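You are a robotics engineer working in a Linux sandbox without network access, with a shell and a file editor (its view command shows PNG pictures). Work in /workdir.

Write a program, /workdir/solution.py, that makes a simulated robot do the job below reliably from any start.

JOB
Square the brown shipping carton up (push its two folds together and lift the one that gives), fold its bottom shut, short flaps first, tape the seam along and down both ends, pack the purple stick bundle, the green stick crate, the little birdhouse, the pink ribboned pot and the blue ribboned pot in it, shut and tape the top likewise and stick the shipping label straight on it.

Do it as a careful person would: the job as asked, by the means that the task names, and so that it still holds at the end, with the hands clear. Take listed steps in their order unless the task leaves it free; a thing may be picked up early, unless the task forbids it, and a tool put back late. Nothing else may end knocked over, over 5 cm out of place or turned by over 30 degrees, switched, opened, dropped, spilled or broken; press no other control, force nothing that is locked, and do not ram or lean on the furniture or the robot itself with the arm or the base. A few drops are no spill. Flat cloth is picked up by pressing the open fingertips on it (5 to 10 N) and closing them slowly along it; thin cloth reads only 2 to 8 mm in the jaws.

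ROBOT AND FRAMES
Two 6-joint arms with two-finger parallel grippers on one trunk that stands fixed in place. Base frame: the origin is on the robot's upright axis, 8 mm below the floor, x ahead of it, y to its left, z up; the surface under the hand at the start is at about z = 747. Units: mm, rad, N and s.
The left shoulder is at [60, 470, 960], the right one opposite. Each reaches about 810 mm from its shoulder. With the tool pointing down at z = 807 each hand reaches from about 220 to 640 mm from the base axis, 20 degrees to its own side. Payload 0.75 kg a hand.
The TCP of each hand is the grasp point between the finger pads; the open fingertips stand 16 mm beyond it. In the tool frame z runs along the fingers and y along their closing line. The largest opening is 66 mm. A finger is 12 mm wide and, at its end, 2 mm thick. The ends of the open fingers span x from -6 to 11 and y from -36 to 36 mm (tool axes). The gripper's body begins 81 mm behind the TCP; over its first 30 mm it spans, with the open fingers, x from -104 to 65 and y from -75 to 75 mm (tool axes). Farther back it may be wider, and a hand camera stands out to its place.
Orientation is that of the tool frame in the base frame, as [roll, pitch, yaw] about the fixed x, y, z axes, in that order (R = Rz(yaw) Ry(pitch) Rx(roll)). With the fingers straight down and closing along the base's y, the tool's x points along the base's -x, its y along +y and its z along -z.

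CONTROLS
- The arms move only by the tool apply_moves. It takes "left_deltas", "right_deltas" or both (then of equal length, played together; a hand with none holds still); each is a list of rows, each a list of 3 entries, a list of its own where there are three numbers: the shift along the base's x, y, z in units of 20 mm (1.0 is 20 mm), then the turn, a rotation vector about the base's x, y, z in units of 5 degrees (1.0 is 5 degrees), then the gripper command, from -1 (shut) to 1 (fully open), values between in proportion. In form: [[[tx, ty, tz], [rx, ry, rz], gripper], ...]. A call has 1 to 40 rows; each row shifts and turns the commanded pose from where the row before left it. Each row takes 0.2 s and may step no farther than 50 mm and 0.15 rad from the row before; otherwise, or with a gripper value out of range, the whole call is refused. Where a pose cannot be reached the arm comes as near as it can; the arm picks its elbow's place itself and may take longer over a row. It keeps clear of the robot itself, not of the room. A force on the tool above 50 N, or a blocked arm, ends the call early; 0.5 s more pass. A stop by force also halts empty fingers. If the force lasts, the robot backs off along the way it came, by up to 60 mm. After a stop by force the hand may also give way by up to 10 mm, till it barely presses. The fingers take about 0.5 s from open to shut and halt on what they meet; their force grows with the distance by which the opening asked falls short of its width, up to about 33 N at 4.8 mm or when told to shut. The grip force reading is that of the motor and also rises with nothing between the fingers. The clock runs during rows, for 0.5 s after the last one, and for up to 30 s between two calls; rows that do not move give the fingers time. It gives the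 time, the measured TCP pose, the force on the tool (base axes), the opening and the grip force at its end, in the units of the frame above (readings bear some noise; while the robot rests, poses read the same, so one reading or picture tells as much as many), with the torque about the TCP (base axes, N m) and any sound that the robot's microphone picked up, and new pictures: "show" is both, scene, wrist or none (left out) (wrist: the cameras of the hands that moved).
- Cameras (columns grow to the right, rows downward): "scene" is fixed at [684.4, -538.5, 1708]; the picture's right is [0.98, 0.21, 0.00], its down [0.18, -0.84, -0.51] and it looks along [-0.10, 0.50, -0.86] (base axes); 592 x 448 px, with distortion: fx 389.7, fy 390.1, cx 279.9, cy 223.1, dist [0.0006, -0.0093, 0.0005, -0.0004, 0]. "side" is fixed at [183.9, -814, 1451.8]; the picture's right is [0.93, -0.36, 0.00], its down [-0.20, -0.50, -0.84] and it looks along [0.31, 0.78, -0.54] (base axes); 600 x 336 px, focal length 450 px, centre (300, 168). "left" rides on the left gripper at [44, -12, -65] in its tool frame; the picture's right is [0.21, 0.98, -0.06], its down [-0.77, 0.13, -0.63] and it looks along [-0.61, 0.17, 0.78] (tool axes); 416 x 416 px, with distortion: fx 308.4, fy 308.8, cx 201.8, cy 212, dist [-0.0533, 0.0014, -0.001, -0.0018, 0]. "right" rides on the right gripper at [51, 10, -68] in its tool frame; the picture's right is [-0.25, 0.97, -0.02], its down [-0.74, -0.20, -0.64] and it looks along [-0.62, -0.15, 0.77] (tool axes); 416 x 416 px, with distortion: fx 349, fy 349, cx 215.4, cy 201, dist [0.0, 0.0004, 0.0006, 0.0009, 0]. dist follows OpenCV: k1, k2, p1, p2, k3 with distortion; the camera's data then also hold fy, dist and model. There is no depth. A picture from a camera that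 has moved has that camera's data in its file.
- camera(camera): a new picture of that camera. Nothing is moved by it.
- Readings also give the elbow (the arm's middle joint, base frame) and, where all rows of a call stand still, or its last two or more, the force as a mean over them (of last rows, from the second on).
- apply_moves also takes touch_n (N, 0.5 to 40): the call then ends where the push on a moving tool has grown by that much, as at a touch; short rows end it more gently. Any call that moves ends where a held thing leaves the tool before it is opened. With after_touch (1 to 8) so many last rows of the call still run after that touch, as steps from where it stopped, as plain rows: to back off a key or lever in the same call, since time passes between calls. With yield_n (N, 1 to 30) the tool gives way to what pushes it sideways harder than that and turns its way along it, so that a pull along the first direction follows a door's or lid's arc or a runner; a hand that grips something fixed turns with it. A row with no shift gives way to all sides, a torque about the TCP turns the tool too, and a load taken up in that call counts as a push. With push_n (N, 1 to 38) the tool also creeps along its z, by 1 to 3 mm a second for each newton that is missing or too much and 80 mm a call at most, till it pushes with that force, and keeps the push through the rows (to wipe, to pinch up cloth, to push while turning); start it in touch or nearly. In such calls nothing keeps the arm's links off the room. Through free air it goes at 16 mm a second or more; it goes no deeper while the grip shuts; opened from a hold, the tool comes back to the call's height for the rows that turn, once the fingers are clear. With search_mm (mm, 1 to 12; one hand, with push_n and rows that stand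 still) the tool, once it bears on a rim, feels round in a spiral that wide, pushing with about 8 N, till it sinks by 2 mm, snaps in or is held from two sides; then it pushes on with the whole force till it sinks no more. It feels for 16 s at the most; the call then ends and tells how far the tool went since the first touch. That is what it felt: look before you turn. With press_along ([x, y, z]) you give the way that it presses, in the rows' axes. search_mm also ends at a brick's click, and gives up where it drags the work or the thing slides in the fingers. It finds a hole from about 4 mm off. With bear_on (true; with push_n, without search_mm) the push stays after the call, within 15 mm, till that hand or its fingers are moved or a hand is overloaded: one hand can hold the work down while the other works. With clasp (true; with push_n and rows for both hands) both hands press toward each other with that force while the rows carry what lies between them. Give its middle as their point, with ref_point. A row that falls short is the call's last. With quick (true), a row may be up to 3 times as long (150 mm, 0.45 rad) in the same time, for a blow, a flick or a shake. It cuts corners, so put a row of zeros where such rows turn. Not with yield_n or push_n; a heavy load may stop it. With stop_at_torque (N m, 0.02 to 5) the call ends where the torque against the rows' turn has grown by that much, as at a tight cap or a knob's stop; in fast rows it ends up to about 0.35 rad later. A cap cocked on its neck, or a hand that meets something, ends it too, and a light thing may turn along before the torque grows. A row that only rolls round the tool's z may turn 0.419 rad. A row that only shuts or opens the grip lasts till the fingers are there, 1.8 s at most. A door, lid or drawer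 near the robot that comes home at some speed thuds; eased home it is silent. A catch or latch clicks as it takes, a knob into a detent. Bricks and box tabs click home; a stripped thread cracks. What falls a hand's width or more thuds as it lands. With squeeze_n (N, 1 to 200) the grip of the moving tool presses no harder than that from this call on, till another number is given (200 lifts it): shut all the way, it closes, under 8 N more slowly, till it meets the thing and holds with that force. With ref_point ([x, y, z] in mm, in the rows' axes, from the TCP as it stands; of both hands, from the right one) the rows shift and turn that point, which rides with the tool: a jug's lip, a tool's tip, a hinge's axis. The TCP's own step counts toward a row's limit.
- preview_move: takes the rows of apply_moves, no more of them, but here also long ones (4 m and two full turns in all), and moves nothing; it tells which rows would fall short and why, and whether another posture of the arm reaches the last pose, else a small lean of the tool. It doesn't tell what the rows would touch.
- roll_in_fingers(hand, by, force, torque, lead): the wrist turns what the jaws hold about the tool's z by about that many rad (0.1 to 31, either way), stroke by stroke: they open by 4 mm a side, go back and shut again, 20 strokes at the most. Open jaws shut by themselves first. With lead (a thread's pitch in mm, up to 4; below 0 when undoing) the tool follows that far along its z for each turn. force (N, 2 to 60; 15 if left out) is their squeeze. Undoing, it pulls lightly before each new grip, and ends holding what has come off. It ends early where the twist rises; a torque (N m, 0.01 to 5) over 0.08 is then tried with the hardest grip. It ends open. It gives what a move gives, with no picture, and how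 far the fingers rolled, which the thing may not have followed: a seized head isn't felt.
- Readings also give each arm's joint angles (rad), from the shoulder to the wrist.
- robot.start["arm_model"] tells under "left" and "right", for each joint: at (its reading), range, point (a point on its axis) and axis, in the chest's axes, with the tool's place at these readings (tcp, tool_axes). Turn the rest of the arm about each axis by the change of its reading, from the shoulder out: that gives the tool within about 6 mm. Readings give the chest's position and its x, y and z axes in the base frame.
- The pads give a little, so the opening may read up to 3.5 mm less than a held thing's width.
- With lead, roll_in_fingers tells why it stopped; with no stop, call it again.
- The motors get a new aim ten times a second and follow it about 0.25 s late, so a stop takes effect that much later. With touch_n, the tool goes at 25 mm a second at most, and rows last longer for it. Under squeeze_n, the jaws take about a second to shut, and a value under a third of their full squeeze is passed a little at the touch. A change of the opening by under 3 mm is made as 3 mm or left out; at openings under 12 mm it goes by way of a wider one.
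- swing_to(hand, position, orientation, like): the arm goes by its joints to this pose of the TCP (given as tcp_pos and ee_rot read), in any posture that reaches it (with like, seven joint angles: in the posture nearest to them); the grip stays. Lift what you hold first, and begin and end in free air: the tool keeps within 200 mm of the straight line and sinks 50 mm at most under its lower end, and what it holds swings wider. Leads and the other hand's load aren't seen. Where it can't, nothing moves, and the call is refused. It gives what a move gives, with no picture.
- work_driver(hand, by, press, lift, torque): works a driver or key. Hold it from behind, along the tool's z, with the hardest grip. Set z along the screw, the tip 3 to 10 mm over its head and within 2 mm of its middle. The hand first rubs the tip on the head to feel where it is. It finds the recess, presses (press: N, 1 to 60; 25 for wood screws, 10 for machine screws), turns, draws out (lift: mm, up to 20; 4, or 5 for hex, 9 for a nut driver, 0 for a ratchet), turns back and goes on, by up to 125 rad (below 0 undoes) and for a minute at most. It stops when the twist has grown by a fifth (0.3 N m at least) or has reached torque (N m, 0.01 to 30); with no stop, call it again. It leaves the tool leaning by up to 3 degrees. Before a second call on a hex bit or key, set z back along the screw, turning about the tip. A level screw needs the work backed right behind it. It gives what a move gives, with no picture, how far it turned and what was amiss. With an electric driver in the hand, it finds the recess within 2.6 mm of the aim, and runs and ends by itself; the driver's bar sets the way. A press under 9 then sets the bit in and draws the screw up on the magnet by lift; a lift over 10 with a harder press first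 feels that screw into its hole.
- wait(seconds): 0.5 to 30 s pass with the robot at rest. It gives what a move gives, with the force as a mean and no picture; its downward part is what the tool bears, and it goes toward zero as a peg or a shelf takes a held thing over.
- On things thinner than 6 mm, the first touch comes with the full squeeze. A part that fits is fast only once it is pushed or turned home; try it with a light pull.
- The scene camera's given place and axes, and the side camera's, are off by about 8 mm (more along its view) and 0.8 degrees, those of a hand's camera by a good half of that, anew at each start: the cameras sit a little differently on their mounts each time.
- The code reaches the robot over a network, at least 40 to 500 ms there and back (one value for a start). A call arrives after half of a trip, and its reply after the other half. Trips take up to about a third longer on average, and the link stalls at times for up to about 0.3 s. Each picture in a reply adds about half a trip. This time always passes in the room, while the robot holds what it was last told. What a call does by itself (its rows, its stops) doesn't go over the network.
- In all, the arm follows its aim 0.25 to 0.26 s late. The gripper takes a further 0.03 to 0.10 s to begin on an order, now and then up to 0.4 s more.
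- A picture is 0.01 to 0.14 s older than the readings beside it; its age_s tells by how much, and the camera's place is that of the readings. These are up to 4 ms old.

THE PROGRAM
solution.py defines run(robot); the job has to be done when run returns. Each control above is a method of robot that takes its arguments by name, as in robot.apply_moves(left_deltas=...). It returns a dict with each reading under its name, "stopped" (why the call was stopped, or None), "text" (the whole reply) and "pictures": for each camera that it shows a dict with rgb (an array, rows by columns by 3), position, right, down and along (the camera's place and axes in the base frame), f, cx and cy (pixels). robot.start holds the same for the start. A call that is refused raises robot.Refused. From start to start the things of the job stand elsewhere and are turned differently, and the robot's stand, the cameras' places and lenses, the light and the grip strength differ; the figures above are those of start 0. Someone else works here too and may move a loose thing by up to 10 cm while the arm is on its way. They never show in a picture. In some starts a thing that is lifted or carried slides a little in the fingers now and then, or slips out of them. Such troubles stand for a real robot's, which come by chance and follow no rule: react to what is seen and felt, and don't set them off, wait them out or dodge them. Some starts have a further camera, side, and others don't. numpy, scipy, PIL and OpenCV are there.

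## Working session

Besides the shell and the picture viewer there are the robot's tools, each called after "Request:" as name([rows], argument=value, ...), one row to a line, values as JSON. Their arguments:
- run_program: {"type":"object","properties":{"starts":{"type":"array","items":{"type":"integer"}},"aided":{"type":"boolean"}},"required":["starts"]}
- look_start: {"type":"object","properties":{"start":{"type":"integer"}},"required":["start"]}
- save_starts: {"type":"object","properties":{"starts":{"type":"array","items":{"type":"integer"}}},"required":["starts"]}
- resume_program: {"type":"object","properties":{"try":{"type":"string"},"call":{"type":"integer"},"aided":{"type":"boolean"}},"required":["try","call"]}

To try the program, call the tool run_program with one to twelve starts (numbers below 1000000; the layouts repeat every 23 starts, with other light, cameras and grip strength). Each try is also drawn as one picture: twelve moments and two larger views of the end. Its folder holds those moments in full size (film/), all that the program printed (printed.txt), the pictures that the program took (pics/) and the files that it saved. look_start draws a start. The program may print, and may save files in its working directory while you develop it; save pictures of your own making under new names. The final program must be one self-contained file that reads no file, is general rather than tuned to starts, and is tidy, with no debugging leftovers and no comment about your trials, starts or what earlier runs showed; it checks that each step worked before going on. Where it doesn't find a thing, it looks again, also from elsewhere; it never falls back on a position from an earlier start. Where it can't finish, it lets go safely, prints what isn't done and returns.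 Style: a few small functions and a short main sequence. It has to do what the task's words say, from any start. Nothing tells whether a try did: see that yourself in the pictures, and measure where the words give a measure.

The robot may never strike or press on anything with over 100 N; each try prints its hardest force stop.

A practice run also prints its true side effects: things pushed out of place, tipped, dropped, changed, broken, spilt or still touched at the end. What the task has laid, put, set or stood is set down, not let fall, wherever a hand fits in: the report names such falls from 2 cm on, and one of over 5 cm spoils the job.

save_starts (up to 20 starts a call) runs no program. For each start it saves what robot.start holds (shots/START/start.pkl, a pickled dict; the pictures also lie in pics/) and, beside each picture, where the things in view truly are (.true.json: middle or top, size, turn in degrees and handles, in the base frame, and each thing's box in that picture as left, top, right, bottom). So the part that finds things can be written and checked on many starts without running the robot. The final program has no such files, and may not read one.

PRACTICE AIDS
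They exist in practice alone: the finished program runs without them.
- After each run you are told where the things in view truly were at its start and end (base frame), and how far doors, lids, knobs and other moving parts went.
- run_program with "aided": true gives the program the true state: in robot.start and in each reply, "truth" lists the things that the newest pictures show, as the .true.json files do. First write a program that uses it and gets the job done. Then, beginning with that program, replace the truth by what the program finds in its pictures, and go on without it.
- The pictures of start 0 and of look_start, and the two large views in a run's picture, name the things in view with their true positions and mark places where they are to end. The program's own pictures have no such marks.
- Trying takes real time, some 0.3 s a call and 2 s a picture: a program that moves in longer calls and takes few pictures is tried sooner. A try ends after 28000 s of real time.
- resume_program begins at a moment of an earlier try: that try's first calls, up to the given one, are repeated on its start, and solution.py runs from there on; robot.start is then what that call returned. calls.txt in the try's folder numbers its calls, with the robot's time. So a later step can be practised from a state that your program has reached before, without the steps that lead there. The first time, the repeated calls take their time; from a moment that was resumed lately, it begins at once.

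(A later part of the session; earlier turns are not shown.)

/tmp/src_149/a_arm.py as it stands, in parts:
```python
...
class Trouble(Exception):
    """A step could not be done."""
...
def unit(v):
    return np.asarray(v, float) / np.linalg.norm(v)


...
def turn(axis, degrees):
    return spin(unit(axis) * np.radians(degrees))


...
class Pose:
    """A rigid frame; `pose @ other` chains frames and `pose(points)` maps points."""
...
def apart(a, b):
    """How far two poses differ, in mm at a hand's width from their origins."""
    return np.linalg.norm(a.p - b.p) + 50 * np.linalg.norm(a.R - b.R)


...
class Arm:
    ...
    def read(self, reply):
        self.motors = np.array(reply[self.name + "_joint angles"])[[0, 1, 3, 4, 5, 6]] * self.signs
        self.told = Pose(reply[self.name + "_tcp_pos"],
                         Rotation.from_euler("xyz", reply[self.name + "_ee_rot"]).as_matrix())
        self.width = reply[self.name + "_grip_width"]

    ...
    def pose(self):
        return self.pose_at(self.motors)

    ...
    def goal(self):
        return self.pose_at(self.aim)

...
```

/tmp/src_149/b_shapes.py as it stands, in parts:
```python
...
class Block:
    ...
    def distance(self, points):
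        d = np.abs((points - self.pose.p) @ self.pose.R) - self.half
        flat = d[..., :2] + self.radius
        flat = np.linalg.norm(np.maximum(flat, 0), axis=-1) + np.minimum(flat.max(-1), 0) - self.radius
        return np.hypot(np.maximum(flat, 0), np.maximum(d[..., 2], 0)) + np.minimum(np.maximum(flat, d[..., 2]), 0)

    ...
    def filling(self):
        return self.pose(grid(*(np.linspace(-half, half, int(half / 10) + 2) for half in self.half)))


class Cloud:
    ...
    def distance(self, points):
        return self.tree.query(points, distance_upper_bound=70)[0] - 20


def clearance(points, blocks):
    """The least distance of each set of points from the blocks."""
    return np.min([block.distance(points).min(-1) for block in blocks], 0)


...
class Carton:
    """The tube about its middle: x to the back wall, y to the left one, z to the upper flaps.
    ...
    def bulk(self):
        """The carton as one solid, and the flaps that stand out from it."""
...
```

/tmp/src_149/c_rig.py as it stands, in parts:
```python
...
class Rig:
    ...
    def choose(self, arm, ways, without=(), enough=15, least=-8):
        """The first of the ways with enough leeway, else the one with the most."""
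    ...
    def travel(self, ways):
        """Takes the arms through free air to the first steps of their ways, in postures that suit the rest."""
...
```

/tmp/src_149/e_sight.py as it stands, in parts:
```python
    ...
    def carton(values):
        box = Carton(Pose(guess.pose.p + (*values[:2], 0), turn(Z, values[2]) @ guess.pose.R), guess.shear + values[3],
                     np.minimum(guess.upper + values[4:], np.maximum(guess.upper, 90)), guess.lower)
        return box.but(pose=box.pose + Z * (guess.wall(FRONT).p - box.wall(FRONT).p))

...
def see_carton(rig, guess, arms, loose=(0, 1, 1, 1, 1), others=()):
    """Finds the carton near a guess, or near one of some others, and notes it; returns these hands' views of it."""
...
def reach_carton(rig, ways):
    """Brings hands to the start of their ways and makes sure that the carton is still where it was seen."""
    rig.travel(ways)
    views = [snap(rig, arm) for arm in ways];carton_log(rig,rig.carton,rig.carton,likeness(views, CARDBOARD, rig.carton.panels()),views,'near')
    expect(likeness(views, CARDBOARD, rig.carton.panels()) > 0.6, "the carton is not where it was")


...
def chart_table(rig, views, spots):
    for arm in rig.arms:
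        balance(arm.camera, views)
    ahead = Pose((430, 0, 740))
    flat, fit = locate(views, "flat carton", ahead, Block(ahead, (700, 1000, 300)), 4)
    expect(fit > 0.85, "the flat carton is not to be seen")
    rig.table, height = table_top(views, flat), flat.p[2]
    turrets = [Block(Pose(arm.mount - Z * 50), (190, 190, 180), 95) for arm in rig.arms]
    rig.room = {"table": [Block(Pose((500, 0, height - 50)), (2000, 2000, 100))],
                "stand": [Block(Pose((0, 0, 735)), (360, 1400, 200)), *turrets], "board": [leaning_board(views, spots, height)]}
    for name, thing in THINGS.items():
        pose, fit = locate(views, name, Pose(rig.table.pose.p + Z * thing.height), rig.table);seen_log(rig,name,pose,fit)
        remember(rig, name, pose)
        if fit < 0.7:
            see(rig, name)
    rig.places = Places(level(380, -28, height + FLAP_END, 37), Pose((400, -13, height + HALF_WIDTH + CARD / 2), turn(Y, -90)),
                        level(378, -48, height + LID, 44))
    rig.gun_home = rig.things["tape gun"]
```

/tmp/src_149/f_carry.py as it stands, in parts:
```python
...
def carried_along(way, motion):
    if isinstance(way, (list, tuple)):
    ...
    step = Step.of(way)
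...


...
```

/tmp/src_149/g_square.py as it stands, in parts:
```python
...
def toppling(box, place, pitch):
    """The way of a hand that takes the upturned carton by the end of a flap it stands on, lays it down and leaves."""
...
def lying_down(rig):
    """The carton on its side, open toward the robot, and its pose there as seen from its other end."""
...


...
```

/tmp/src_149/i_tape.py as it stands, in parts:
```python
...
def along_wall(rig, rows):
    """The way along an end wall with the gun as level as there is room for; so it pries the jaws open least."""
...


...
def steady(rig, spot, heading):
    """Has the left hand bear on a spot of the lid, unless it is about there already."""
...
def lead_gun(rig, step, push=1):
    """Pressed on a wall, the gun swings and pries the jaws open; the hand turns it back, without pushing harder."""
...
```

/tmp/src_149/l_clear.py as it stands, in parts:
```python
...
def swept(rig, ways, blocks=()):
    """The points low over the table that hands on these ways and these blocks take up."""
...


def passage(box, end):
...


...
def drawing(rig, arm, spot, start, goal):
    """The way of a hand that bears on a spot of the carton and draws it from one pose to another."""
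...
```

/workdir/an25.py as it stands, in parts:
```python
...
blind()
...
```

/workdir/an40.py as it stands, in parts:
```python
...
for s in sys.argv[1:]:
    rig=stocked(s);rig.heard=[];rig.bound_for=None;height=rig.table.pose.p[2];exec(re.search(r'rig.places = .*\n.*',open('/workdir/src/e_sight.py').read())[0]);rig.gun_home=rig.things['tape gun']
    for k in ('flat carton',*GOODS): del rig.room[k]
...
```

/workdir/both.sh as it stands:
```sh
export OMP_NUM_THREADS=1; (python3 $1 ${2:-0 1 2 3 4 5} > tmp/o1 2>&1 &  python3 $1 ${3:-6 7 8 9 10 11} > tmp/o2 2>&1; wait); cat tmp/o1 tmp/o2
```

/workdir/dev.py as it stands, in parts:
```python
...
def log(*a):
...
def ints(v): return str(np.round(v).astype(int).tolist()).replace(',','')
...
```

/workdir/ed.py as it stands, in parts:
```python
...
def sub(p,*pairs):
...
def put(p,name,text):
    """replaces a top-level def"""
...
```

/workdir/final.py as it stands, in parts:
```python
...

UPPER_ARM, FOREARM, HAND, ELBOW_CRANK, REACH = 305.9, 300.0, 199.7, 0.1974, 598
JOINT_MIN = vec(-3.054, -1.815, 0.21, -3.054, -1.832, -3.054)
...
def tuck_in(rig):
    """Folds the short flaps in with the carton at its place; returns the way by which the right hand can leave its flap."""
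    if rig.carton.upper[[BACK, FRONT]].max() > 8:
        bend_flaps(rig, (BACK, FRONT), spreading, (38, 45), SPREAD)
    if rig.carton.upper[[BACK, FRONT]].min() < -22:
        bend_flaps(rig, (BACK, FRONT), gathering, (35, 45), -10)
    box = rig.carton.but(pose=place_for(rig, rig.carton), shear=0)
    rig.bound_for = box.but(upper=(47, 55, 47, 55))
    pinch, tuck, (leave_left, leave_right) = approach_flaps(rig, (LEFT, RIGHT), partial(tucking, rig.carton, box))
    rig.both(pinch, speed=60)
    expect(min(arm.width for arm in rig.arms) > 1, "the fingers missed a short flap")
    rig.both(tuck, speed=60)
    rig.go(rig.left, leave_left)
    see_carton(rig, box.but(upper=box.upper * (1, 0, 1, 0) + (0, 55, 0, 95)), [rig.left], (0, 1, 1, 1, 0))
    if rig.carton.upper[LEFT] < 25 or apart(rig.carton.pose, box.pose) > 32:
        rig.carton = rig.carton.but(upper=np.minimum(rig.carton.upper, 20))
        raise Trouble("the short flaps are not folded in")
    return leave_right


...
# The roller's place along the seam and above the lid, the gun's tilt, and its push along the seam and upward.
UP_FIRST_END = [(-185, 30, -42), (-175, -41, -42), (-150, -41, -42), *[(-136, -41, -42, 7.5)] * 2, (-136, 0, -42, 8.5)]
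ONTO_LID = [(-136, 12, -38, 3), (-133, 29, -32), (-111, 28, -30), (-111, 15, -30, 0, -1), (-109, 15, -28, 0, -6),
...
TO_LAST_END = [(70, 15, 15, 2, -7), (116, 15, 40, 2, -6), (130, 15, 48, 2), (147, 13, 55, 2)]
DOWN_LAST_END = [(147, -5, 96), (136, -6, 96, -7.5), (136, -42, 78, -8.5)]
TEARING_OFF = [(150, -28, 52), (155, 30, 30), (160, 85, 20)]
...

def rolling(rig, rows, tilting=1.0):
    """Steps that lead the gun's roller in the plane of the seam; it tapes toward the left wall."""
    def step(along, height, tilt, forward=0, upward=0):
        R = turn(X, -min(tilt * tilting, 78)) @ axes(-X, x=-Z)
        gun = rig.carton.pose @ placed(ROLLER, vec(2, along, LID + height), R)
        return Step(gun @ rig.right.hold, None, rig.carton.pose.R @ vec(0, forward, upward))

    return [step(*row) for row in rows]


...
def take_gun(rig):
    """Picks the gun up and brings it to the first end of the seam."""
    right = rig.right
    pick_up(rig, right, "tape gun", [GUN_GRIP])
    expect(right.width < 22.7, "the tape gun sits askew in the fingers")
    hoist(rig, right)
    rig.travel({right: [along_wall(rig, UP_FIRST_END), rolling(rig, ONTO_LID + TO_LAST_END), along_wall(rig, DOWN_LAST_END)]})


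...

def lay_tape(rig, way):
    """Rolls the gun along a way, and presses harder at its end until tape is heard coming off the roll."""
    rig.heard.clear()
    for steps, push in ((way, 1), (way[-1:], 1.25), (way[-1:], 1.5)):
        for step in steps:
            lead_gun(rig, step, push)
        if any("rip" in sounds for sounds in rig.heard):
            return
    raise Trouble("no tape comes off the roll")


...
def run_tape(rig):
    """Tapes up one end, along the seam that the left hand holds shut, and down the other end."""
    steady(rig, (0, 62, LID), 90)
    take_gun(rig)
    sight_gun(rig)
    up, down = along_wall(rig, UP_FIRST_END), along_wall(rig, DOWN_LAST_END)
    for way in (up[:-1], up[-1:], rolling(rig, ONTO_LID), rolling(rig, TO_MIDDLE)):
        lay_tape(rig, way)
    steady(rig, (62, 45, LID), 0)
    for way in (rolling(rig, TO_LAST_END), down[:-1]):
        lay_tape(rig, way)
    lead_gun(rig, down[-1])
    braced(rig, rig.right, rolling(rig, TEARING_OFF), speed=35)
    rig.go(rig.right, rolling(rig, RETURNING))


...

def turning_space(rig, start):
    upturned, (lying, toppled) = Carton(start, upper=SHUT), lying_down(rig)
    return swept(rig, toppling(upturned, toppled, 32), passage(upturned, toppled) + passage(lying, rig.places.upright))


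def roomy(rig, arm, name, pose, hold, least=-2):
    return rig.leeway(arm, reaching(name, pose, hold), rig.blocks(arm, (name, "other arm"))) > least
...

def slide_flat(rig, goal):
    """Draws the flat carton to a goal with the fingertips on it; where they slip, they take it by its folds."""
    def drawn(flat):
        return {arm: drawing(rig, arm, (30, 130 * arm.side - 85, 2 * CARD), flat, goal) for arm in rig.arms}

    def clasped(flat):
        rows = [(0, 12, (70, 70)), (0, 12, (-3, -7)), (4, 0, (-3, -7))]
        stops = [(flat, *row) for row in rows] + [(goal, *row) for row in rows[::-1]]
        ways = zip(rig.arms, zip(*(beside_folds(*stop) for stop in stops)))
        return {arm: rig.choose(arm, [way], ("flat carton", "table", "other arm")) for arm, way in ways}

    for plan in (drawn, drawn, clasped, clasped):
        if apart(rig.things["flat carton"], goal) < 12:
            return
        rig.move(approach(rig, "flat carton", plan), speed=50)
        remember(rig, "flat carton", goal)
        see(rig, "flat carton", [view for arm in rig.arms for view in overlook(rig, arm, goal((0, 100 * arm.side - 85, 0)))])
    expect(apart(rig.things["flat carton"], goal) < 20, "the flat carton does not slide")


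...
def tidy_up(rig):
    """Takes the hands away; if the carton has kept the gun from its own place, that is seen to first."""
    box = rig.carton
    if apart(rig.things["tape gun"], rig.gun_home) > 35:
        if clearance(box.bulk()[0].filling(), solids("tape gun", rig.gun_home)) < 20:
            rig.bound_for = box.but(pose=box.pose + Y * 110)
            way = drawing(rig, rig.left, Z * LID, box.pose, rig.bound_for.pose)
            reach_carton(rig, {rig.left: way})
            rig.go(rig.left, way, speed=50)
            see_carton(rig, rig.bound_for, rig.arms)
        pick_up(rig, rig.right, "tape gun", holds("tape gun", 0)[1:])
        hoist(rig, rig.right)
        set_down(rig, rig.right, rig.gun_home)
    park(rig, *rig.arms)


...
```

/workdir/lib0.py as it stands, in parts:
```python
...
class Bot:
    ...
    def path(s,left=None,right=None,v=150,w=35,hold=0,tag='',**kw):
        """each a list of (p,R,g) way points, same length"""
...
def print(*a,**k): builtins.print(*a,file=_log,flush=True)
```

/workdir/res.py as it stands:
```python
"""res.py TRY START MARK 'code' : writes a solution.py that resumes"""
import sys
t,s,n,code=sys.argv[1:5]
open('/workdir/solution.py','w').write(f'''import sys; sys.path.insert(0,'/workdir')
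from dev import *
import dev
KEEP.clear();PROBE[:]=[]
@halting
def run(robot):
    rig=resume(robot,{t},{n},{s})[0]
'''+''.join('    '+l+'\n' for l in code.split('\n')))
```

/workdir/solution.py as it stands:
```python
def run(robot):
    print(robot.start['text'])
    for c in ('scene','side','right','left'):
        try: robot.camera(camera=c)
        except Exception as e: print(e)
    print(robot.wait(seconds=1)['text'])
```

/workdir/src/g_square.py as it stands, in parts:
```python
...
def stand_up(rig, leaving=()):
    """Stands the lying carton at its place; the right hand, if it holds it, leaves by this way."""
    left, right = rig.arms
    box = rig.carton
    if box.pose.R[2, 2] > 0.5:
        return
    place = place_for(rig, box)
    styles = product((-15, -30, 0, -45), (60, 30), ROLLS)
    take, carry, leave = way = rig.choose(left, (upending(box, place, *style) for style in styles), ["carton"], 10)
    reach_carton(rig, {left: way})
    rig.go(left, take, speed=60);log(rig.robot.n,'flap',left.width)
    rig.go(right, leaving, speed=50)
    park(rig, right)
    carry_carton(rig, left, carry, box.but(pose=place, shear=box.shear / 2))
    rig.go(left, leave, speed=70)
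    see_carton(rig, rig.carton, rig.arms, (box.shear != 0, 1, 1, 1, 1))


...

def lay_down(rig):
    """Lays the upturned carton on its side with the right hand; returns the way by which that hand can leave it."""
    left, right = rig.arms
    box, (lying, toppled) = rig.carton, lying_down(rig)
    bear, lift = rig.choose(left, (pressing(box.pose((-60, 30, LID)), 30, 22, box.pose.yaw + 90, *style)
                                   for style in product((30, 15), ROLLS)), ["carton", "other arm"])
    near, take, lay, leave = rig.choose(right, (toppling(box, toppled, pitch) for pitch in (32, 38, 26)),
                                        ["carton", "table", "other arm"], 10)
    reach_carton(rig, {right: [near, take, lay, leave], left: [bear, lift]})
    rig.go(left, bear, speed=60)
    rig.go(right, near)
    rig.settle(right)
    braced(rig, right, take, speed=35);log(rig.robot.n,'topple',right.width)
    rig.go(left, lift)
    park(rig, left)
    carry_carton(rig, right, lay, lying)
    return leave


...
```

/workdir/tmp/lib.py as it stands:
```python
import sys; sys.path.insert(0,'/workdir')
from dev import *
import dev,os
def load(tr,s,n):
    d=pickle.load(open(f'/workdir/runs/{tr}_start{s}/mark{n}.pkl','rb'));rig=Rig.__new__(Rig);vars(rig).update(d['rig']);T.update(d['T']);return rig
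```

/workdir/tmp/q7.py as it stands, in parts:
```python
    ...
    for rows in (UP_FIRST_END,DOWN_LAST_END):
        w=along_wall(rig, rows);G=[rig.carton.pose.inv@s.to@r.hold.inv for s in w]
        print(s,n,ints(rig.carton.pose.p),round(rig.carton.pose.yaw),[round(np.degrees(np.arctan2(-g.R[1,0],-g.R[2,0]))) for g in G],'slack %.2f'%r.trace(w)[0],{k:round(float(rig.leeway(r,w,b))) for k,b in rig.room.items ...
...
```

```bash
cd /workdir && cat an40.py; cat an21.py; cat > tmp/e1.py <<'EOF'
import sys; sys.path.insert(0,'/workdir')
from ed import *
sub('i_','''UP_FIRST_END = [(-185, 30, -42), (-175, -41, -42), (-150, -41, -42), *[(-136, -41, -42, 7.5)] * 2, (-136, 0, -42, 8.5)]''',
'''UP_FIRST_END = [(-185, 30, -42), (-175, -41, -42), (-150, -41, -42), *[(-136, -41, -42, 7.5)] * 2, (-136, -17, -42, 8),
                (-136, 0, -42, 8.5)]''',
'DOWN_LAST_END = [(147, -5, 96), (136, -6, 96, -7.5), (136, -42, 78, -8.5)]','DOWN_LAST_END = [(148, -9, 68), (136, -9, 78, -7.5), (136, -42, 78, -8.5)]',
'def rolling(rig, rows, tilting=1.0):','def rolling(rig, rows, most_tilt=90):',
'turn(X, -min(tilt * tilting, 78))','turn(X, -min(tilt, most_tilt + height / 3))',
'''rig.travel({right: [along_wall(rig, UP_FIRST_END), rolling(rig, ONTO_LID + TO_LAST_END), along_wall(rig, DOWN_LAST_END)]})''',
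'''rig.travel({right: [rolling(rig, UP_FIRST_END + ONTO_LID + TO_LAST_END), down_last_end(rig)]})''',
'''    up, down = along_wall(rig, UP_FIRST_END), along_wall(rig, DOWN_LAST_END)
    for way in (up[:-1], up[-1:], rolling(rig, ONTO_LID), rolling(rig, TO_MIDDLE)):
        lay_tape(rig, way)
    steady(rig, (62, 45, LID), 0)
    for way in (rolling(rig, TO_LAST_END), down[:-1]):
        lay_tape(rig, way)
    lead_gun(rig, down[-1]);''','''    up, down = rolling(rig, UP_FIRST_END), down_last_end(rig)
    tape_wall(rig, [up[:-2], up[-2:-1]], up[-1])
    for rows in (ONTO_LID, TO_MIDDLE):
        lay_tape(rig, rolling(rig, rows))
    steady(rig, (62, 45, LID), 0)
    lay_tape(rig, rolling(rig, TO_LAST_END))
    tape_wall(rig, [down[:-1]], down[-1]);''')
put('i_','along_wall','''
def down_last_end(rig):
    """The way down the last wall with the gun as level as reach and room allow; so it pries the jaws open least."""
    def stretch(way):
        return max(EASY_REACH, *(np.linalg.norm(step.to(-Z * HAND) - rig.right.mount) for step in way))

    ways = sorted((rolling(rig, DOWN_LAST_END, most_tilt) for most_tilt in range(92, 52, -2)), key=stretch)
    return rig.choose(rig.right, ways, ("carton", "other arm", *rig.packed), 10, -60)
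''')
put('i_','lay_tape','''
def lay_tape(rig, way, push=1):
    """Rolls the gun along a way, and presses harder at its end until tape is heard coming off the roll; tells how hard."""
    rig.heard.clear()
    while push <= 1.5:
        for step in way:
            lead_gun(rig, step, push)
        log('   roller',ints(rig.carton.pose.inv(rig.right.pose(rig.right.contact))-Z*LID),'%.1f'%(rig.right.width-rig.right.gripped_width),push)
        if any("rip" in sounds for sounds in rig.heard):
            return push
        way, push = way[-1:], push + 0.25
    raise Trouble("no tape comes off the roll")


def tape_wall(rig, legs, last):
    """Tapes along an end wall, keeping the push that proves to be needed; the last step may find its tape laid already."""
    push = 1
    for leg in legs:
        push = lay_tape(rig, leg, push)
    lead_gun(rig, last, push)
''')
sub('a_','UPPER_ARM, FOREARM, HAND, ELBOW_CRANK, REACH = 305.9, 300.0, 199.7, 0.1974, 598','UPPER_ARM, FOREARM, HAND, ELBOW_CRANK, REACH, EASY_REACH = 305.9, 300.0, 199.7, 0.1974, 598, 540')
sub('e_','height + FLAP_END, 37)','height + FLAP_END, 41)')
sub('h_','    return leave_right\n','    return carried_along(leave_right, Pose(box.pose.R @ -X * 14))\n')
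EOF
python3 tmp/e1.py
```

```text
from an21 import *
from itertools import islice
blind()
def spots(rig,near,space,gap=16,doubt=4):
    name='tape gun';others = rig.blocks(rig.left, (name, "table", "other arm",'flat carton',*GOODS));out=[]
    for x,y,yaw in sorted(grid(range(-100,141,20),range(-140,61,20),range(-45,46,15)),key=np.linalg.norm):
        pose=level(*near.p+(x,y,0),near.yaw+yaw);blocks=solids(name,pose)
        if rig.table.distance(blocks[0].outline(0)).max()<-10 and clearance(space, blocks) > gap and clearance(np.vstack([block.filling() for block in blocks]), others) >8 and handy(rig,name,pose,doubt):
            out.append((x,y,yaw))
            if len(out)>=20: break
    return out
for s in sys.argv[1:]:
    rig=stocked(s);rig.heard=[];rig.bound_for=None;height=rig.table.pose.p[2];exec(re.search(r'rig.places = .*\n.*',open('/workdir/src/e_sight.py').read())[0]);rig.gun_home=rig.things['tape gun']
    for k in ('flat carton',*GOODS): del rig.room[k]
    ys=np.arange(-800,0);edge=ys[rig.table.distance(grid((450,),ys,(height,)))<0][0]
    o=[]
    for dy in (0,40,80,120):
        r=[spots(rig,rig.gun_home,turning_space(rig,level(390,-33+dy,height+FLAP_END,yaw))) for yaw in (43,51)]
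        o.append(' '.join(f'{len(x)}{ints(x[0]) if x else ""}' for x in r))
        if min(map(len,r))>=20: break
    print(s,'edge',edge,'gun',ints(rig.gun_home.p[:2]),*o,sep=' | ',flush=True)
from an18 import *
import dev
def stocked(s,again=False):
    f=f'/workdir/tmp/rig{s}.pkl'
    if again or not os.path.exists(f):
        d=load(s);T.clear();T.update(d['T']);rig=setup(FakeRobot(0));T.clear();T.update(d['T']);rig.left,rig.right=rig.arms=d['arms']
        for a in rig.arms: a.unload()
        chart_table(rig,d['V'],d['spots']);rig.robot=None;pickle.dump(rig,open(f,'wb'))
    rig=pickle.load(open(f,'rb'));rig.robot=Spy(FakeRobot(0));rig.room['stand'][1:]=[Block(Pose(arm.mount - Z * 50), (190, 190, 180), 95) for arm in rig.arms];return rig
def ortho(V,z,k=2.5):
    P=grid(np.arange(900,100,-k),np.arange(620,-620,-k),(z,)).reshape(int(800/k),-1,3);tot=0;W=1e-9
    for v in V:
        m=v.project(P).astype(np.float32);w=cv2.remap(np.float32(classified(v)!=SHADES.index('dark')),m,None,cv2.INTER_LINEAR)*((v.pose.p[2]-z)/np.linalg.norm(v.pose.p-P,axis=-1))**40
        tot=tot+cv2.remap(v.rgb,m,None,cv2.INTER_LINEAR)/v.camera.grey*48*w[...,None];W=W+w
    return (tot/W[...,None]).clip(0,255).astype(np.uint8)
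def px(p,k=2.5): return ((vec(620,900)-np.asarray(p)[...,1::-1])/k).astype(np.int32)
def draw(im,blocks,c):
    for b in blocks: cv2.polylines(im,[cv2.convexHull(px(b.outline(-1,1)))],True,c)
if __name__=='__main__':
  for s in sys.argv[1:]:
    o=[];dev.log=lambda *a:a[0]!='cal' and o.append(a[2][:2]+' '+a[5]+a[6][3:]);rig=stocked(s,True);print(s,T['gauge']['g'],*o)
    d=load(s)
    for a in d['arms']: balance(a.camera,d['V'])
    im=ortho(d['V'],rig.table.pose.p[2]);draw(im,[rig.table],(255,255,0));draw(im,sum(rig.room.values(),[]),(255,0,0));draw(im,Carton(level(380,-28,0,33)).bulk(),(0,255,0));cv2.putText(im,s,(5,20),0,.7,(0,0,255),2);cv2.imwrite(f'tmp/top{s}.png',im[...,::-1])
```

```bash
cd /workdir && cat > tmp/e2.py <<'EOF'
import sys; sys.path.insert(0,'/workdir')
from ed import *
put('l_','turning_space','''
def turning_space(rig, start):
    upturned, (lying, toppled) = Carton(off_the_edge(rig, start), upper=SHUT), lying_down(rig)
    blocks = Carton(start).bulk() + passage(upturned, toppled) + passage(lying, rig.places.upright)
    return swept(rig, toppling(upturned, toppled, 32), blocks)
''')
sub('l_','''def slide_flat(rig, goal):''','''def slide_carton(rig, goal):
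    """Draws the taped carton to a goal with the left fingertips on it."""
    box = rig.carton
    if apart(box.pose, goal) > 30:
        rig.bound_for = box.but(pose=goal)
        way = drawing(rig, rig.left, Z * LID - 30 * unit(box.pose.inv(goal.p)), box.pose, goal)
        reach_carton(rig, {rig.left: way})
        rig.go(rig.left, way, speed=50)
        see_carton(rig, rig.bound_for, rig.arms)


def slide_flat(rig, goal):''')
sub('m_','''            rig.bound_for = box.but(pose=box.pose + Y * 110)
            way = drawing(rig, rig.left, Z * LID, box.pose, rig.bound_for.pose)
            reach_carton(rig, {rig.left: way})
            rig.go(rig.left, way, speed=50)
            see_carton(rig, rig.bound_for, rig.arms)
''','''            slide_carton(rig, rig.carton.pose + Y * 110)
''','''    box = rig.carton
    if apart(rig.things''','''    if apart(rig.things''','clearance(box.bulk()[0]','clearance(rig.carton.bulk()[0]')
sub('g_','''def lay_down(rig):''','''def off_the_edge(rig, pose):
    """From where the upturned carton is laid down; the hand and the gun need room between it and the table's edge."""
    lacking = rig.table.distance(pose.p + (70, -450, 0))
    return pose + Y * lacking * (lacking > 30)


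def lay_down(rig):''','''    left, right = rig.arms
    box, (lying, toppled)''','''    left, right = rig.arms
    slide_carton(rig, off_the_edge(rig, rig.carton.pose))
    box, (lying, toppled)''')
EOF
python3 tmp/e2.py; cat > tmp/q4.py <<'EOF'
from lib import *
for d in sorted(glob.glob('/workdir/runs/149_start*')):
    L=open(d+'/log.txt').read();m=re.search(r'== mark (\d+) 4 ',L)
    if not m: continue
    s=d.split('start')[1];rig=load(149,s,m[1]);b=rig.carton
    print(s,m[1],ints(b.pose.p),round(b.pose.yaw),round(rig.table.distance(b.pose.p+(70,-450,0))),[round(min(clearance(b.but(pose=b.pose+Y*dy).bulk()[0].filling(),rig.room[n]) for n in GOODS)) for dy in (40,80,120)])
EOF
cd tmp; python3 q4.py
```

```text
100 548 [396 -33 879] 44 -14 [50, 15, -5]
103 423 [387 -32 872] 40 92 [214, 188, 162]
108 465 [392 -40 878] 41 -14 [57, 19, -5]
82 520 [390 -26 883] 42 42 [144, 104, 64]
93 432 [391 -38 886] 40 -14 [55, 20, -9]
97 482 [391 -35 868] 42 45 [130, 91, 51]
98 581 [386 -35 872] 40 -14 [28, -5, -5]
99 425 [403 -36 871] 45 31 [82, 43, 10]
```

```bash
cd /workdir && python3 res.py 149 103 423 "force_watch(lambda rig:rig.left.force.any())
slide_carton(rig, off_the_edge(rig, rig.carton.pose));rig.robot.camera(camera='scene')
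job(rig,5,6)"
```

```text
(no output)
```

Request:
resume_program(try="149_start103", call=423, aided=true)

```text
start 103: the program ran to its end; ended at 1202 s after 81 calls; force stops 0; side effects: none; picture: runs/153_start103/film.png
truly, at the start (base frame, mm): brown shipping carton middle [464.0, 150.0, 738.0], turned -89.0 degrees; purple stick bundle middle [642.0, 385.0, 748.0], turned 125.0 degrees; brown shipping carton inside top [420.0, 150.0, 825.0], turned -89.0 degrees; green stick crate middle [304.0, 442.0, 752.0], turned -94.0 degrees; little birdhouse middle [466.0, 471.0, 767.0], turned -131.0 degrees; pink ribboned pot middle [507.0, 379.0, 767.0], turned -117.0 degrees; blue ribboned pot middle [675.0, 169.0, 767.0], turned -46.0 degrees; shipping label middle [673.0, -260.0, 811.0], turned -89.0 degrees; brown shipping carton back bottom flap middle [374.0, -21.0, 748.0], turned to 0.0 degrees (shut 90.0, open 0.0); brown shipping carton right bottom flap middle [379.0, -56.0, 741.0], turned to -0.0 degrees (shut 90.0, open 0.0); brown shipping carton front bottom flap middle [370.0, 148.0, 738.0], turned to 0.0 degrees (shut 90.0, open 0.0); brown shipping carton left bottom flap middle [374.0, 184.0, 745.0], turned to 0.0 degrees (shut 90.0, open 0.0); brown shipping carton back wall middle [468.0, -19.0, 748.0], turned to 178.0 degrees (shut 90.0, open 0.0); brown shipping carton right wall middle [468.0, -55.0, 741.0], turned to 2.0 degrees (shut 90.0, open 0.0); brown shipping carton left wall middle [463.0, 186.0, 745.0], turned to 2.0 degrees (shut 90.0, open 0.0); brown shipping carton back top flap middle [562.0, -17.0, 748.0], turned to 0.0 degrees (shut 90.0, open 0.0)
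truly, at the end (base frame, mm): brown shipping carton middle [429.0, 6.0, 789.0], turned -47.0 degrees; purple stick bundle middle [642.0, 385.0, 748.0], turned 125.0 degrees; brown shipping carton inside top [366.0, -53.0, 744.0], turned -47.0 degrees; green stick crate middle [304.0, 442.0, 752.0], turned -94.0 degrees; little birdhouse middle [466.0, 471.0, 767.0], turned -131.0 degrees; pink ribboned pot middle [507.0, 379.0, 767.0], turned -117.0 degrees; blue ribboned pot middle [675.0, 169.0, 767.0], turned -46.0 degrees; shipping label middle [673.0, -260.0, 811.0], turned -89.0 degrees; brown shipping carton left top flap middle [285.0, 33.0, 879.0], turned to 0.0 degrees (shut 90.0, open 0.0); brown shipping carton back top flap middle [308.0, -117.0, 882.0], turned to 1.2 degrees (shut 90.0, open 0.0); brown shipping carton front top flap middle [430.0, 7.0, 882.0], turned to -1.4 degrees (shut 90.0, open 0.0); brown shipping carton right top flap middle [448.0, -140.0, 878.0], turned to 7.3 degrees (shut 90.0, open 0.0); brown shipping carton left wall middle [285.0, 33.0, 789.0], turned to 87.7 degrees (shut 90.0, open 0.0); brown shipping carton back wall middle [308.0, -118.0, 789.0], turned to 92.3 degrees (shut 90.0, open 0.0); brown shipping carton right wall middle [452.0, -144.0, 789.0], turned to 87.7 degrees (shut 90.0, open 0.0); brown shipping carton left bottom flap middle [315.0, 2.0, 742.0], turned to 89.8 degrees (shut 90.0, open 0.0)
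truly, parts that move: brown shipping carton back bottom flap turns from 90 (shut) to 0 (open) degrees: 0 at the start, -4.2 to 90.3 on the way, 90.2 at the end; brown shipping carton right bottom flap turns from 90 (shut) to 0 (open) degrees: -0 at the start, -0 to 102.5 on the way, 89.9 at the end; brown shipping carton front bottom flap turns from 90 (shut) to 0 (open) degrees: 0 at the start, 0 to 90.3 on the way, 90.1 at the end; brown shipping carton left bottom flap turns from 90 (shut) to 0 (open) degrees: 0 at the start, 0 to 99.6 on the way, 89.8 at the end; brown shipping carton back wall turns from 90 (shut) to 0 (open) degrees: 178 at the start, 90.5 to 178 on the way, 92.3 at the end; brown shipping carton right wall turns from 90 (shut) to 0 (open) degrees: 2 at the start, 2 to 89.5 on the way, 87.7 at the end; brown shipping carton left wall turns from 90 (shut) to 0 (open) degrees: 2 at the start, 2 to 89.5 on the way, 87.7 at the end; brown shipping carton back top flap turns from 90 (shut) to 0 (open) degrees: 0 at the start, -1.1 to 1.5 on the way, 1.2 at the end
```

```bash
cd /workdir && cut -c1-200 runs/153_start103/log.txt
```

```text
430 near 0.91
   unsettled 445 right [1 0 3] [1 -2 0 -1 -1] [-1 3 -1 -1 4] [0 5 -4 0 4] [0 -2 -3 0 -1]
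450 box [384 58 872] moved [-3 -2] -0 shear 0 [88 90 87 90] 0.97 4
     true bbf=90 lbf=90 fbf=90 rbf=90 lsr=7 bw=92 walls off [4 -5 -1] [-1 1 -1] [2 -1 -1] [1 -3 -1]
   unsettled 457 left [0 0 -3] [1 0 2 -2 0] [-1 1 -2 -1 4] [-2 -2 -1 1 0] [2 2 2 -6 -3]
461 near 0.98
   P 462 [-61 13 102 9 34 -15] e[2 1 1] F[2 -9 30] w30 | [27 43 74 47 85 -124] e[0 -1 0] F[-9 -5 2] w30 | gap inf
   P 463 [-61 13 102 9 34 -15] e[2 1 1] F[3 -7 28] w30 | [28 55 74 49 76 -133] e[2 -1 1] F[-12 -8 6] w30 | gap inf
   P 464 [-61 13 102 9 34 -15] e[2 1 1] F[2 -6 28] w30 | [28 55 74 49 76 -133] e[0 0 0] F[-15 -8 6] w30 | gap inf
   P 465 [-61 13 102 9 34 -15] e[3 1 1] F[3 -8 32] w30 | [33 54 77 52 72 -131] e[4 -5 -4] F[19 1 -11] w30 | gap inf
   P 466 [-61 13 102 9 35 -15] e[3 1 1] F[3 -7 30] w30 | [33 54 77 52 72 -131] e[5 -5 -4] F[18 3 -11] w30 | gap inf
   P 467 [-61 13 102 9 35 -15] e[3 1 1] F[3 -7 28] w30 | [33 54 77 52 72 -131] e[4 -5 -4] F[22 4 -4] w2 | gap inf
   P 468 [-61 13 102 9 35 -15] e[3 1 1] F[4 -7 28] w30 | [33 54 77 52 72 -131] e[4 -5 -4] F[21 3 -4] w2 | gap inf
   P 469 [-61 13 102 9 35 -15] e[3 1 1] F[4 -8 28] w30 | [33 54 77 52 72 -131] e[4 -5 -4] F[20 4 -6] w2 | gap inf
   P 470 [-61 13 102 9 35 -15] e[3 1 1] F[3 -8 28] w30 | [33 54 77 52 72 -131] e[4 -5 -4] F[22 3 -6] w2 | gap inf
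   P 471 [-61 13 102 9 35 -15] e[3 1 1] F[3 -7 30] w30 | [33 54 77 52 72 -131] e[4 -5 -4] F[20 4 -6] w2 | gap inf
471 topple 2.5
484 near 0.94
485 flap 3.8
504 box [367 -51 788] moved [-11 -3] 1 shear 0 [-2 1 0 7] 0.97 4
     true bbf=90 lbf=90 fbf=90 rbf=90 lsr=7 rtf=7 bw=92 walls off [4 -2 -1] [2 0 -1] [5 0 -1] [1 -3 -1]
== mark 504 5 turning it over 128s clock 1202
```

```bash
cd /workdir && (sh both.sh an25.py "0 1 2 3 4 5 6 7 8 9 10 11" "12 13 14 15 16 17 18 19 20 21 22" >/dev/null; grep -ho "TROUBLE.*\|Error.*" tmp/o1 tmp/o2; cat tmp/o1 tmp/o2 | sed -E 's/stowage ([0-9.]+)[^;]*/stow \1/; s/ (left|right) \[[^]]*\] to \[[^]]*\] -?[0-9]+//g' | cut -c1-230); python3 res.py 149 102 249 "force_watch(lambda rig:rig.right.held=='tape gun' and rig.carton.pose.inv(rig.right.pose(rig.right.contact))[1]>100)
job(rig,4,6)"
```

```text
0 flat to [465 80 753] -12; back [0 -68] -10; stow 6.0; <pack 21>; back [0 0] 0
1 flat to [465 40 752] -6; aside tape gun; back [0 -36] 10; stow 5.0; <pack 20>; back [-9 26] -10
2 flat to [430 80 735] 0; aside tape gun; <make_room 9>; back [-36 -94] 65; stow 6.5; <pack 17>; back [68 -36] -34
3 flat to [430 100 753] 0; aside purple bundle; aside little birdhouse; back [36 -68] -10; stow 4.5; <pack 14>; back [0 0] 0
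4 flat to [450 20 735] -12; aside tape gun; aside purple bundle; aside little birdhouse; back [0 -9] -21; stow 6.0; <pack 15>; back [0 26] -10
5 flat to [430 100 733] 0; aside purple bundle; aside pink pot; back [36 -56] 0; stow 6.5; <pack 16>; back [0 0] 0
6 flat to [430 -40 735] 0; aside tape gun; aside purple bundle; aside green crate; aside little birdhouse; aside blue pot; <make_room 10>; back [0 0] -10; stow 5.0; <pack 13>; back [0 0] -10
7 flat to [430 80 731] -6; aside purple bundle; back [26 -56] -10; stow 5.5; <pack 18>; back [0 0] 0
8 flat to [465 20 744] -12; aside green crate; aside pink pot; aside blue pot; <make_room 8>; back [9 -17] 0; stow 5.0; <pack 16>; back [0 0] 0
9 flat to [430 -40 737] 0; aside purple bundle; aside green crate; aside pink pot; back [0 0] 0; stow 5.5; <pack 15>; back [0 0] 0
10 flat to [465 40 747] -12; back [26 -36] 0; stow 4.5; <pack 15>; back [0 0] 0
11 flat to [465 120 740] 0; aside tape gun; back [0 -80] -10; stow 5.5; <pack 16>; back [17 -17] 0
12 flat to [430 -20 737] 0; aside purple bundle; aside green crate; back [0 0] 0; stow 3.5; <pack 18>; back [0 0] 0
13 flat to [430 120 746] -6; back [46 -46] -21; stow 6.5; <pack 17>; back [0 0] 0
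14 flat to [430 60 734] -12; aside blue pot; back [-17 -46] -10; stow 6.5; <pack 17>; back [0 0] -10
15 flat to [430 120 746] 0; aside tape gun; back [36 -46] -10; stow 5.0; <pack 17>; back [0 -9] 0
16 flat to [430 40 743] -12; aside tape gun; aside blue pot; back [0 -36] -21; stow 6.5; <pack 15>; back [0 -26] 10
17 flat to [450 80 736] -12; aside tape gun; aside pink pot; back [0 -56] -21; stow 4.5; <pack 15>; back [0 0] -10
18 flat to [430 80 739] 0; back [-26 -17] -10; stow 6.0; <pack 17>; back [0 0] 0
19 flat to [430 60 740] -12; aside little birdhouse; back [0 -46] -21; stow 6.0; <pack 17>; back [0 0] 0
20 flat to [450 120 750] 0; aside tape gun; back [0 -109] 0; stow 6.0; <pack 17>; back [17 -26] 10
21 flat to [450 20 744] -6; aside purple bundle; aside green crate; back [0 -9] 0; stow 6.0; <pack 16>; back [0 0] 0
22 flat to [430 60 745] -12; aside tape gun; aside pink pot; back [0 -56] -34; stow 6.5; <pack 15>; back [0 17] -10
```

Request:
resume_program(try="149_start102", call=249, aided=true)

```text
start 102: the program ran to its end; ended at 960 s after 190 calls; force stops 0; side effects: none; picture: runs/154_start102/film.png
truly, at the start (base frame, mm): brown shipping carton middle [439.0, 58.0, 747.0], turned -91.0 degrees; purple stick bundle middle [347.0, 356.0, 757.0], turned 67.0 degrees; brown shipping carton inside top [395.0, 59.0, 833.0], turned -91.0 degrees; green stick crate middle [499.0, 278.0, 761.0], turned -31.0 degrees; little birdhouse middle [406.0, 254.0, 776.0], turned 35.0 degrees; pink ribboned pot middle [663.0, 344.0, 775.0], turned 87.0 degrees; blue ribboned pot middle [325.0, 216.0, 775.0], turned -178.0 degrees; shipping label middle [692.0, -323.0, 820.0], turned -94.0 degrees; brown shipping carton back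 bottom flap middle [342.0, -110.0, 756.0], turned to 0.0 degrees (shut 90.0, open 0.0); brown shipping carton front bottom flap middle [345.0, 60.0, 747.0], turned to 0.0 degrees (shut 90.0, open 0.0); brown shipping carton left bottom flap middle [350.0, 95.0, 753.0], turned to 0.0 degrees (shut 90.0, open 0.0); brown shipping carton right bottom flap middle [345.0, -145.0, 750.0], turned to -0.0 degrees (shut 90.0, open 0.0); brown shipping carton left wall middle [440.0, 94.0, 753.0], turned to 2.0 degrees (shut 90.0, open 0.0); brown shipping carton back wall middle [436.0, -111.0, 756.0], turned to 178.0 degrees (shut 90.0, open 0.0); brown shipping carton right wall middle [435.0, -147.0, 750.0], turned to 2.0 degrees (shut 90.0, open 0.0); brown shipping carton left top flap middle [530.0, 92.0, 753.0], turned to 0.0 degrees (shut 90.0, open 0.0)
truly, at the end (base frame, mm): brown shipping carton middle [439.0, 15.0, 797.0], turned -46.0 degrees; purple stick bundle middle [347.0, 356.0, 757.0], turned 67.0 degrees; brown shipping carton inside top [377.0, -45.0, 753.0], turned -46.0 degrees; green stick crate middle [499.0, 278.0, 761.0], turned -31.0 degrees; little birdhouse middle [406.0, 254.0, 776.0], turned 35.0 degrees; pink ribboned pot middle [663.0, 344.0, 775.0], turned 87.0 degrees; blue ribboned pot middle [325.0, 216.0, 775.0], turned -178.0 degrees; shipping label middle [692.0, -323.0, 820.0], turned -94.0 degrees; brown shipping carton left top flap middle [294.0, 40.0, 887.0], turned to 0.0 degrees (shut 90.0, open 0.0); brown shipping carton back top flap middle [319.0, -109.0, 891.0], turned to 0.7 degrees (shut 90.0, open 0.0); brown shipping carton front top flap middle [440.0, 16.0, 891.0], turned to -1.4 degrees (shut 90.0, open 0.0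); brown shipping carton right top flap middle [458.0, -129.0, 886.0], turned to 10.9 degrees (shut 90.0, open 0.0); brown shipping carton left wall middle [294.0, 40.0, 797.0], turned to 88.2 degrees (shut 90.0, open 0.0); brown shipping carton back wall middle [318.0, -109.0, 797.0], turned to 91.8 degrees (shut 90.0, open 0.0); brown shipping carton right wall middle [464.0, -135.0, 797.0], turned to 88.2 degrees (shut 90.0, open 0.0); brown shipping carton left bottom flap middle [325.0, 10.0, 750.0], turned to 89.8 degrees (shut 90.0, open 0.0)
truly, parts that move: brown shipping carton back bottom flap turns from 90 (shut) to 0 (open) degrees: 0 at the start, -1.4 to 90.3 on the way, 90.2 at the end; brown shipping carton front bottom flap turns from 90 (shut) to 0 (open) degrees: 0 at the start, 0 to 90.3 on the way, 90.1 at the end; brown shipping carton left bottom flap turns from 90 (shut) to 0 (open) degrees: 0 at the start, -0.2 to 102.9 on the way, 89.8 at the end; brown shipping carton right bottom flap turns from 90 (shut) to 0 (open) degrees: -0 at the start, -0 to 101.7 on the way, 89.9 at the end; brown shipping carton left wall turns from 90 (shut) to 0 (open) degrees: 2 at the start, 2 to 89.4 on the way, 88.2 at the end; brown shipping carton back wall turns from 90 (shut) to 0 (open) degrees: 178 at the start, 90.6 to 178 on the way, 91.8 at the end; brown shipping carton right wall turns from 90 (shut) to 0 (open) degrees: 2 at the start, 2 to 89.4 on the way, 88.2 at the end; brown shipping carton left top flap turns from 90 (shut) to 0 (open) degrees: 0 at the start, 0 to 0 on the way, 0 at the end
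```

```bash
cd /workdir && grep -v unsettled runs/154_start102/log.txt | sed -E 's/^   P ([0-9]+) [^|]*\|/P \1/' | cut -c1-150; python3 an40.py 2 20
```

```text
259 near 0.94
   pinch 2.6 2.6
268 box [379 -35 881] moved [-1 -7] -2 shear 0 [-1 55 -2 95] 0.98 2
     true lbf=53 rbf=101 lsr=7 ftf=2 bw=91 walls off [2 -5 0] [1 -4 0] [0 -3 0] [1 -4 0]
!! STOP call 274 stopped in row 32 (left hand): the held thing left the tool; the commanded pose is now the measured one
!! STOP call 275 stopped in row 2 (left hand): the held thing left the tool; the commanded pose is now the measured one
306 box [385 -34 881] moved [7 1] 6 shear 0 [90 90 86 90] 0.99 2
     true bbf=90 lbf=90 fbf=90 rbf=90 lsr=7 bw=92 walls off [3 -3 0] [1 -1 0] [-1 1 0] [2 0 0]
310 saw tape gun [464 -327 774] -21 0.91 err [1 0]
   lag [-0.6  1.6  1.4]
319 grip tape gun right 21.8
   true roller [15 -184 32]
   sag -13 0.75
      gun True centre [-2 -3 -4] dip -4 swing 1
  ~ 334 heard: rip
   roller [0 -129 -38] 0.6 1
  ~ 336 heard: rip
   roller [1 -129 -14] 0.6 1
  ~ 337 heard: rip
  ~ 342 heard: rip
  ~ 343 heard: rip, rip, rip
   roller [-3 -43 12] 0.1 1
  ~ 344 heard: rip, rip
   roller [1 21 13] 0.1 1
  ~ 352 heard: rip, rip
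  ~ 353 heard: rip, rip
P 353 [85 24 85 81 -50 -106] e[-4 1 -4] F[0 -15 1] w22 | gap 37
P 354 [89 30 78 83 -53 -115] e[-5 2 -4] F[1 -20 -6] w22 | gap 56
P 355 [91 36 72 84 -56 -123] e[-5 1 -4] F[2 -22 -4] w22 | gap 67
   roller [0 154 6] 0.0 1
P 356 [92 45 66 82 -59 -133] e[0 1 0] F[2 -14 -1] w22 | gap 64
  ~ 357 heard: rip
P 357 [92 48 66 80 -61 -139] e[4 -1 -2] F[-2 0 0] w22 | gap 53
   roller [3 134 -12] 0.6 1
  ~ 358 heard: rip
P 358 [92 52 66 78 -62 -138] e[6 -3 -3] F[-2 -16 1] w23 | gap 64
   roller [2 131 -39] 1.2
P 359 [90 38 74 81 -56 -115] e[1 1 -6] F[-1 24 -8] w23 | gap 64
P 360 [86 24 80 87 -49 -104] e[1 1 -7] F[1 19 -6] w23 | gap 41
  ~ 361 heard: snap
P 361 [83 18 77 95 -45 -107] e[0 2 -5] F[-1 1 -12] w23 | gap 34
      gun True centre [0 -4 -5] dip -3 swing -7
back [36 -36] 0
378 saw tape gun [502 -362 774] -22 0.90 err [1 -1]
392 box [385 -34 881] moved [0 0] -0 shear 0 [87 90 90 90] 0.97 4
     true bbf=90 lbf=90 fbf=90 rbf=90 lsr=7 bw=92 walls off [2 -3 0] [0 -1 0] [-2 1 0] [0 -1 0]
tints [21 22 19 22 22 22 19]
== mark 392 4 shutting and taping its bottom 302s clock 841
400 near 0.97
409 topple 2.6
419 near 0.95
420 flap 3.9
439 box [375 -49 798] moved [-3 -1] 0 shear 0 [-2 2 1 12] 0.98 4
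     true bbf=90 lbf=90 fbf=90 rbf=90 lsr=7 rtf=11 bw=92 walls off [2 -3 0] [0 -1 0] [-1 0 0] [0 0 0]
== mark 439 5 turning it over 97s clock 960
2 | edge | -381 | gun | [436 -189] | 20[-60 -120 -45] 20[0 -120 -45]
20 | edge | -409 | gun | [426 -252] | 20[0 -80 -45] 20[-20 -60 -30]
```

```bash
cd /workdir && python3 res.py 149 95 377 "force_watch()
fold_shut(rig)"; grep -n "mark" runs/149_start101/log.txt | head -5
```

```text
12:== mark 151 0 finding the things 338s clock 332
33:== mark 247 1 making room 139s clock 492
52:== mark 357 2 squaring the carton 158s clock 693
57:== mark 388 3 standing it up 54s clock 757
87:== mark 494 trouble
```

Request:
resume_program(try="149_start95", call=377, aided=true)

```text
start 95: the program ran to its end; ended at 1027 s after 60 calls; force stops 0; side effects: pc carton back bottom is still touched; pc carton front bottom is still touched; picture: runs/155_start95/film.png
truly, at the start (base frame, mm): purple stick bundle middle [480.0, 260.0, 762.0], turned 16.0 degrees; brown shipping carton inside top [382.0, 36.0, 838.0], turned -79.0 degrees; green stick crate middle [330.0, 310.0, 766.0], turned 40.0 degrees; little birdhouse middle [627.0, 61.0, 781.0], turned -77.0 degrees; pink ribboned pot middle [587.0, 408.0, 780.0], turned 41.0 degrees; blue ribboned pot middle [626.0, 169.0, 780.0], turned 161.0 degrees; shipping label middle [665.0, -301.0, 825.0], turned -83.0 degrees; orange satin reel middle [439.0, -660.0, 758.0], turned -119.0 degrees; ribbon post middle [474.0, -715.0, 804.0], turned -85.0 degrees; teal satin reel middle [423.0, -540.0, 758.0], turned -39.0 degrees; brown shipping carton left top flap middle [507.0, 97.0, 758.0], turned to 0.0 degrees (shut 90.0, open 0.0); brown shipping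 carton left wall middle [419.0, 79.0, 758.0], turned to 2.0 degrees (shut 90.0, open 0.0); brown shipping carton front top flap middle [518.0, 63.0, 751.0], turned to 0.0 degrees (shut 90.0, open 0.0); brown shipping carton left bottom flap middle [331.0, 61.0, 758.0], turned to 0.0 degrees (shut 90.0, open 0.0); brown shipping carton front bottom flap middle [334.0, 26.0, 751.0], turned to 0.0 degrees (shut 90.0, open 0.0); stick tray middle [672.0, -616.0, 762.0], turned -86.0 degrees
truly, at the end (base frame, mm): brown shipping carton middle [318.0, -83.0, 886.0], turned -53.0 degrees; purple stick bundle middle [478.0, 306.0, 762.0], turned 6.0 degrees; brown shipping carton inside top [387.0, -31.0, 931.0], turned -53.0 degrees; green stick crate middle [330.0, 310.0, 766.0], turned 40.0 degrees; pink ribboned pot middle [587.0, 408.0, 780.0], turned 41.0 degrees; blue ribboned pot middle [633.0, 185.0, 780.0], turned 156.0 degrees; shipping label middle [665.0, -301.0, 825.0], turned -83.0 degrees; brown shipping carton left bottom flap middle [339.0, 30.0, 933.0], turned to 90.0 degrees (shut 90.0, open 0.0); brown shipping carton front bottom flap middle [352.0, -57.0, 937.0], turned to 90.3 degrees (shut 90.0, open 0.0); brown shipping carton left wall middle [314.0, 65.0, 886.0], turned to 88.5 degrees (shut 90.0, open 0.0); brown shipping carton back bottom flap middle [424.0, -7.0, 937.0], turned to 90.3 degrees (shut 90.0, open 0.0); brown shipping carton back wall middle [458.0, 19.0, 886.0], turned to 91.5 degrees (shut 90.0, open 0.0); brown shipping carton right bottom flap middle [436.0, -94.0, 933.0], turned to 90.0 degrees (shut 90.0, open 0.0); brown shipping carton left top flap middle [314.0, 65.0, 796.0], turned to 0.2 degrees (shut 90.0, open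 0.0); brown shipping carton front top flap middle [318.0, -83.0, 792.0], turned to 0.7 degrees (shut 90.0, open 0.0); brown shipping carton back top flap middle [457.0, 18.0, 792.0], turned to 1.7 degrees (shut 90.0, open 0.0)
truly, parts that move: brown shipping carton left top flap turns from 90 (shut) to 0 (open) degrees: 0 at the start, 0 to 0.3 on the way, 0.2 at the end; brown shipping carton left wall turns from 90 (shut) to 0 (open) degrees: 2 at the start, 2 to 88.5 on the way, 88.5 at the end; brown shipping carton front top flap turns from 90 (shut) to 0 (open) degrees: 0 at the start, 0 to 5.1 on the way, 0.7 at the end; brown shipping carton left bottom flap turns from 90 (shut) to 0 (open) degrees: 0 at the start, 0 to 98 on the way, 90 at the end; brown shipping carton front bottom flap turns from 90 (shut) to 0 (open) degrees: 0 at the start, 0 to 90.3 on the way, 90.3 at the end; brown shipping carton right bottom flap turns from 90 (shut) to 0 (open) degrees: 0 at the start, 0 to 96.6 on the way, 90 at the end; brown shipping carton back bottom flap turns from 90 (shut) to 0 (open) degrees: -1.4 at the start, -1.4 to 90.3 on the way, 90.3 at the end; brown shipping carton right wall turns from 90 (shut) to 0 (open) degrees: 70.6 at the start, 70.2 to 88.5 on the way, 88.5 at the end
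```

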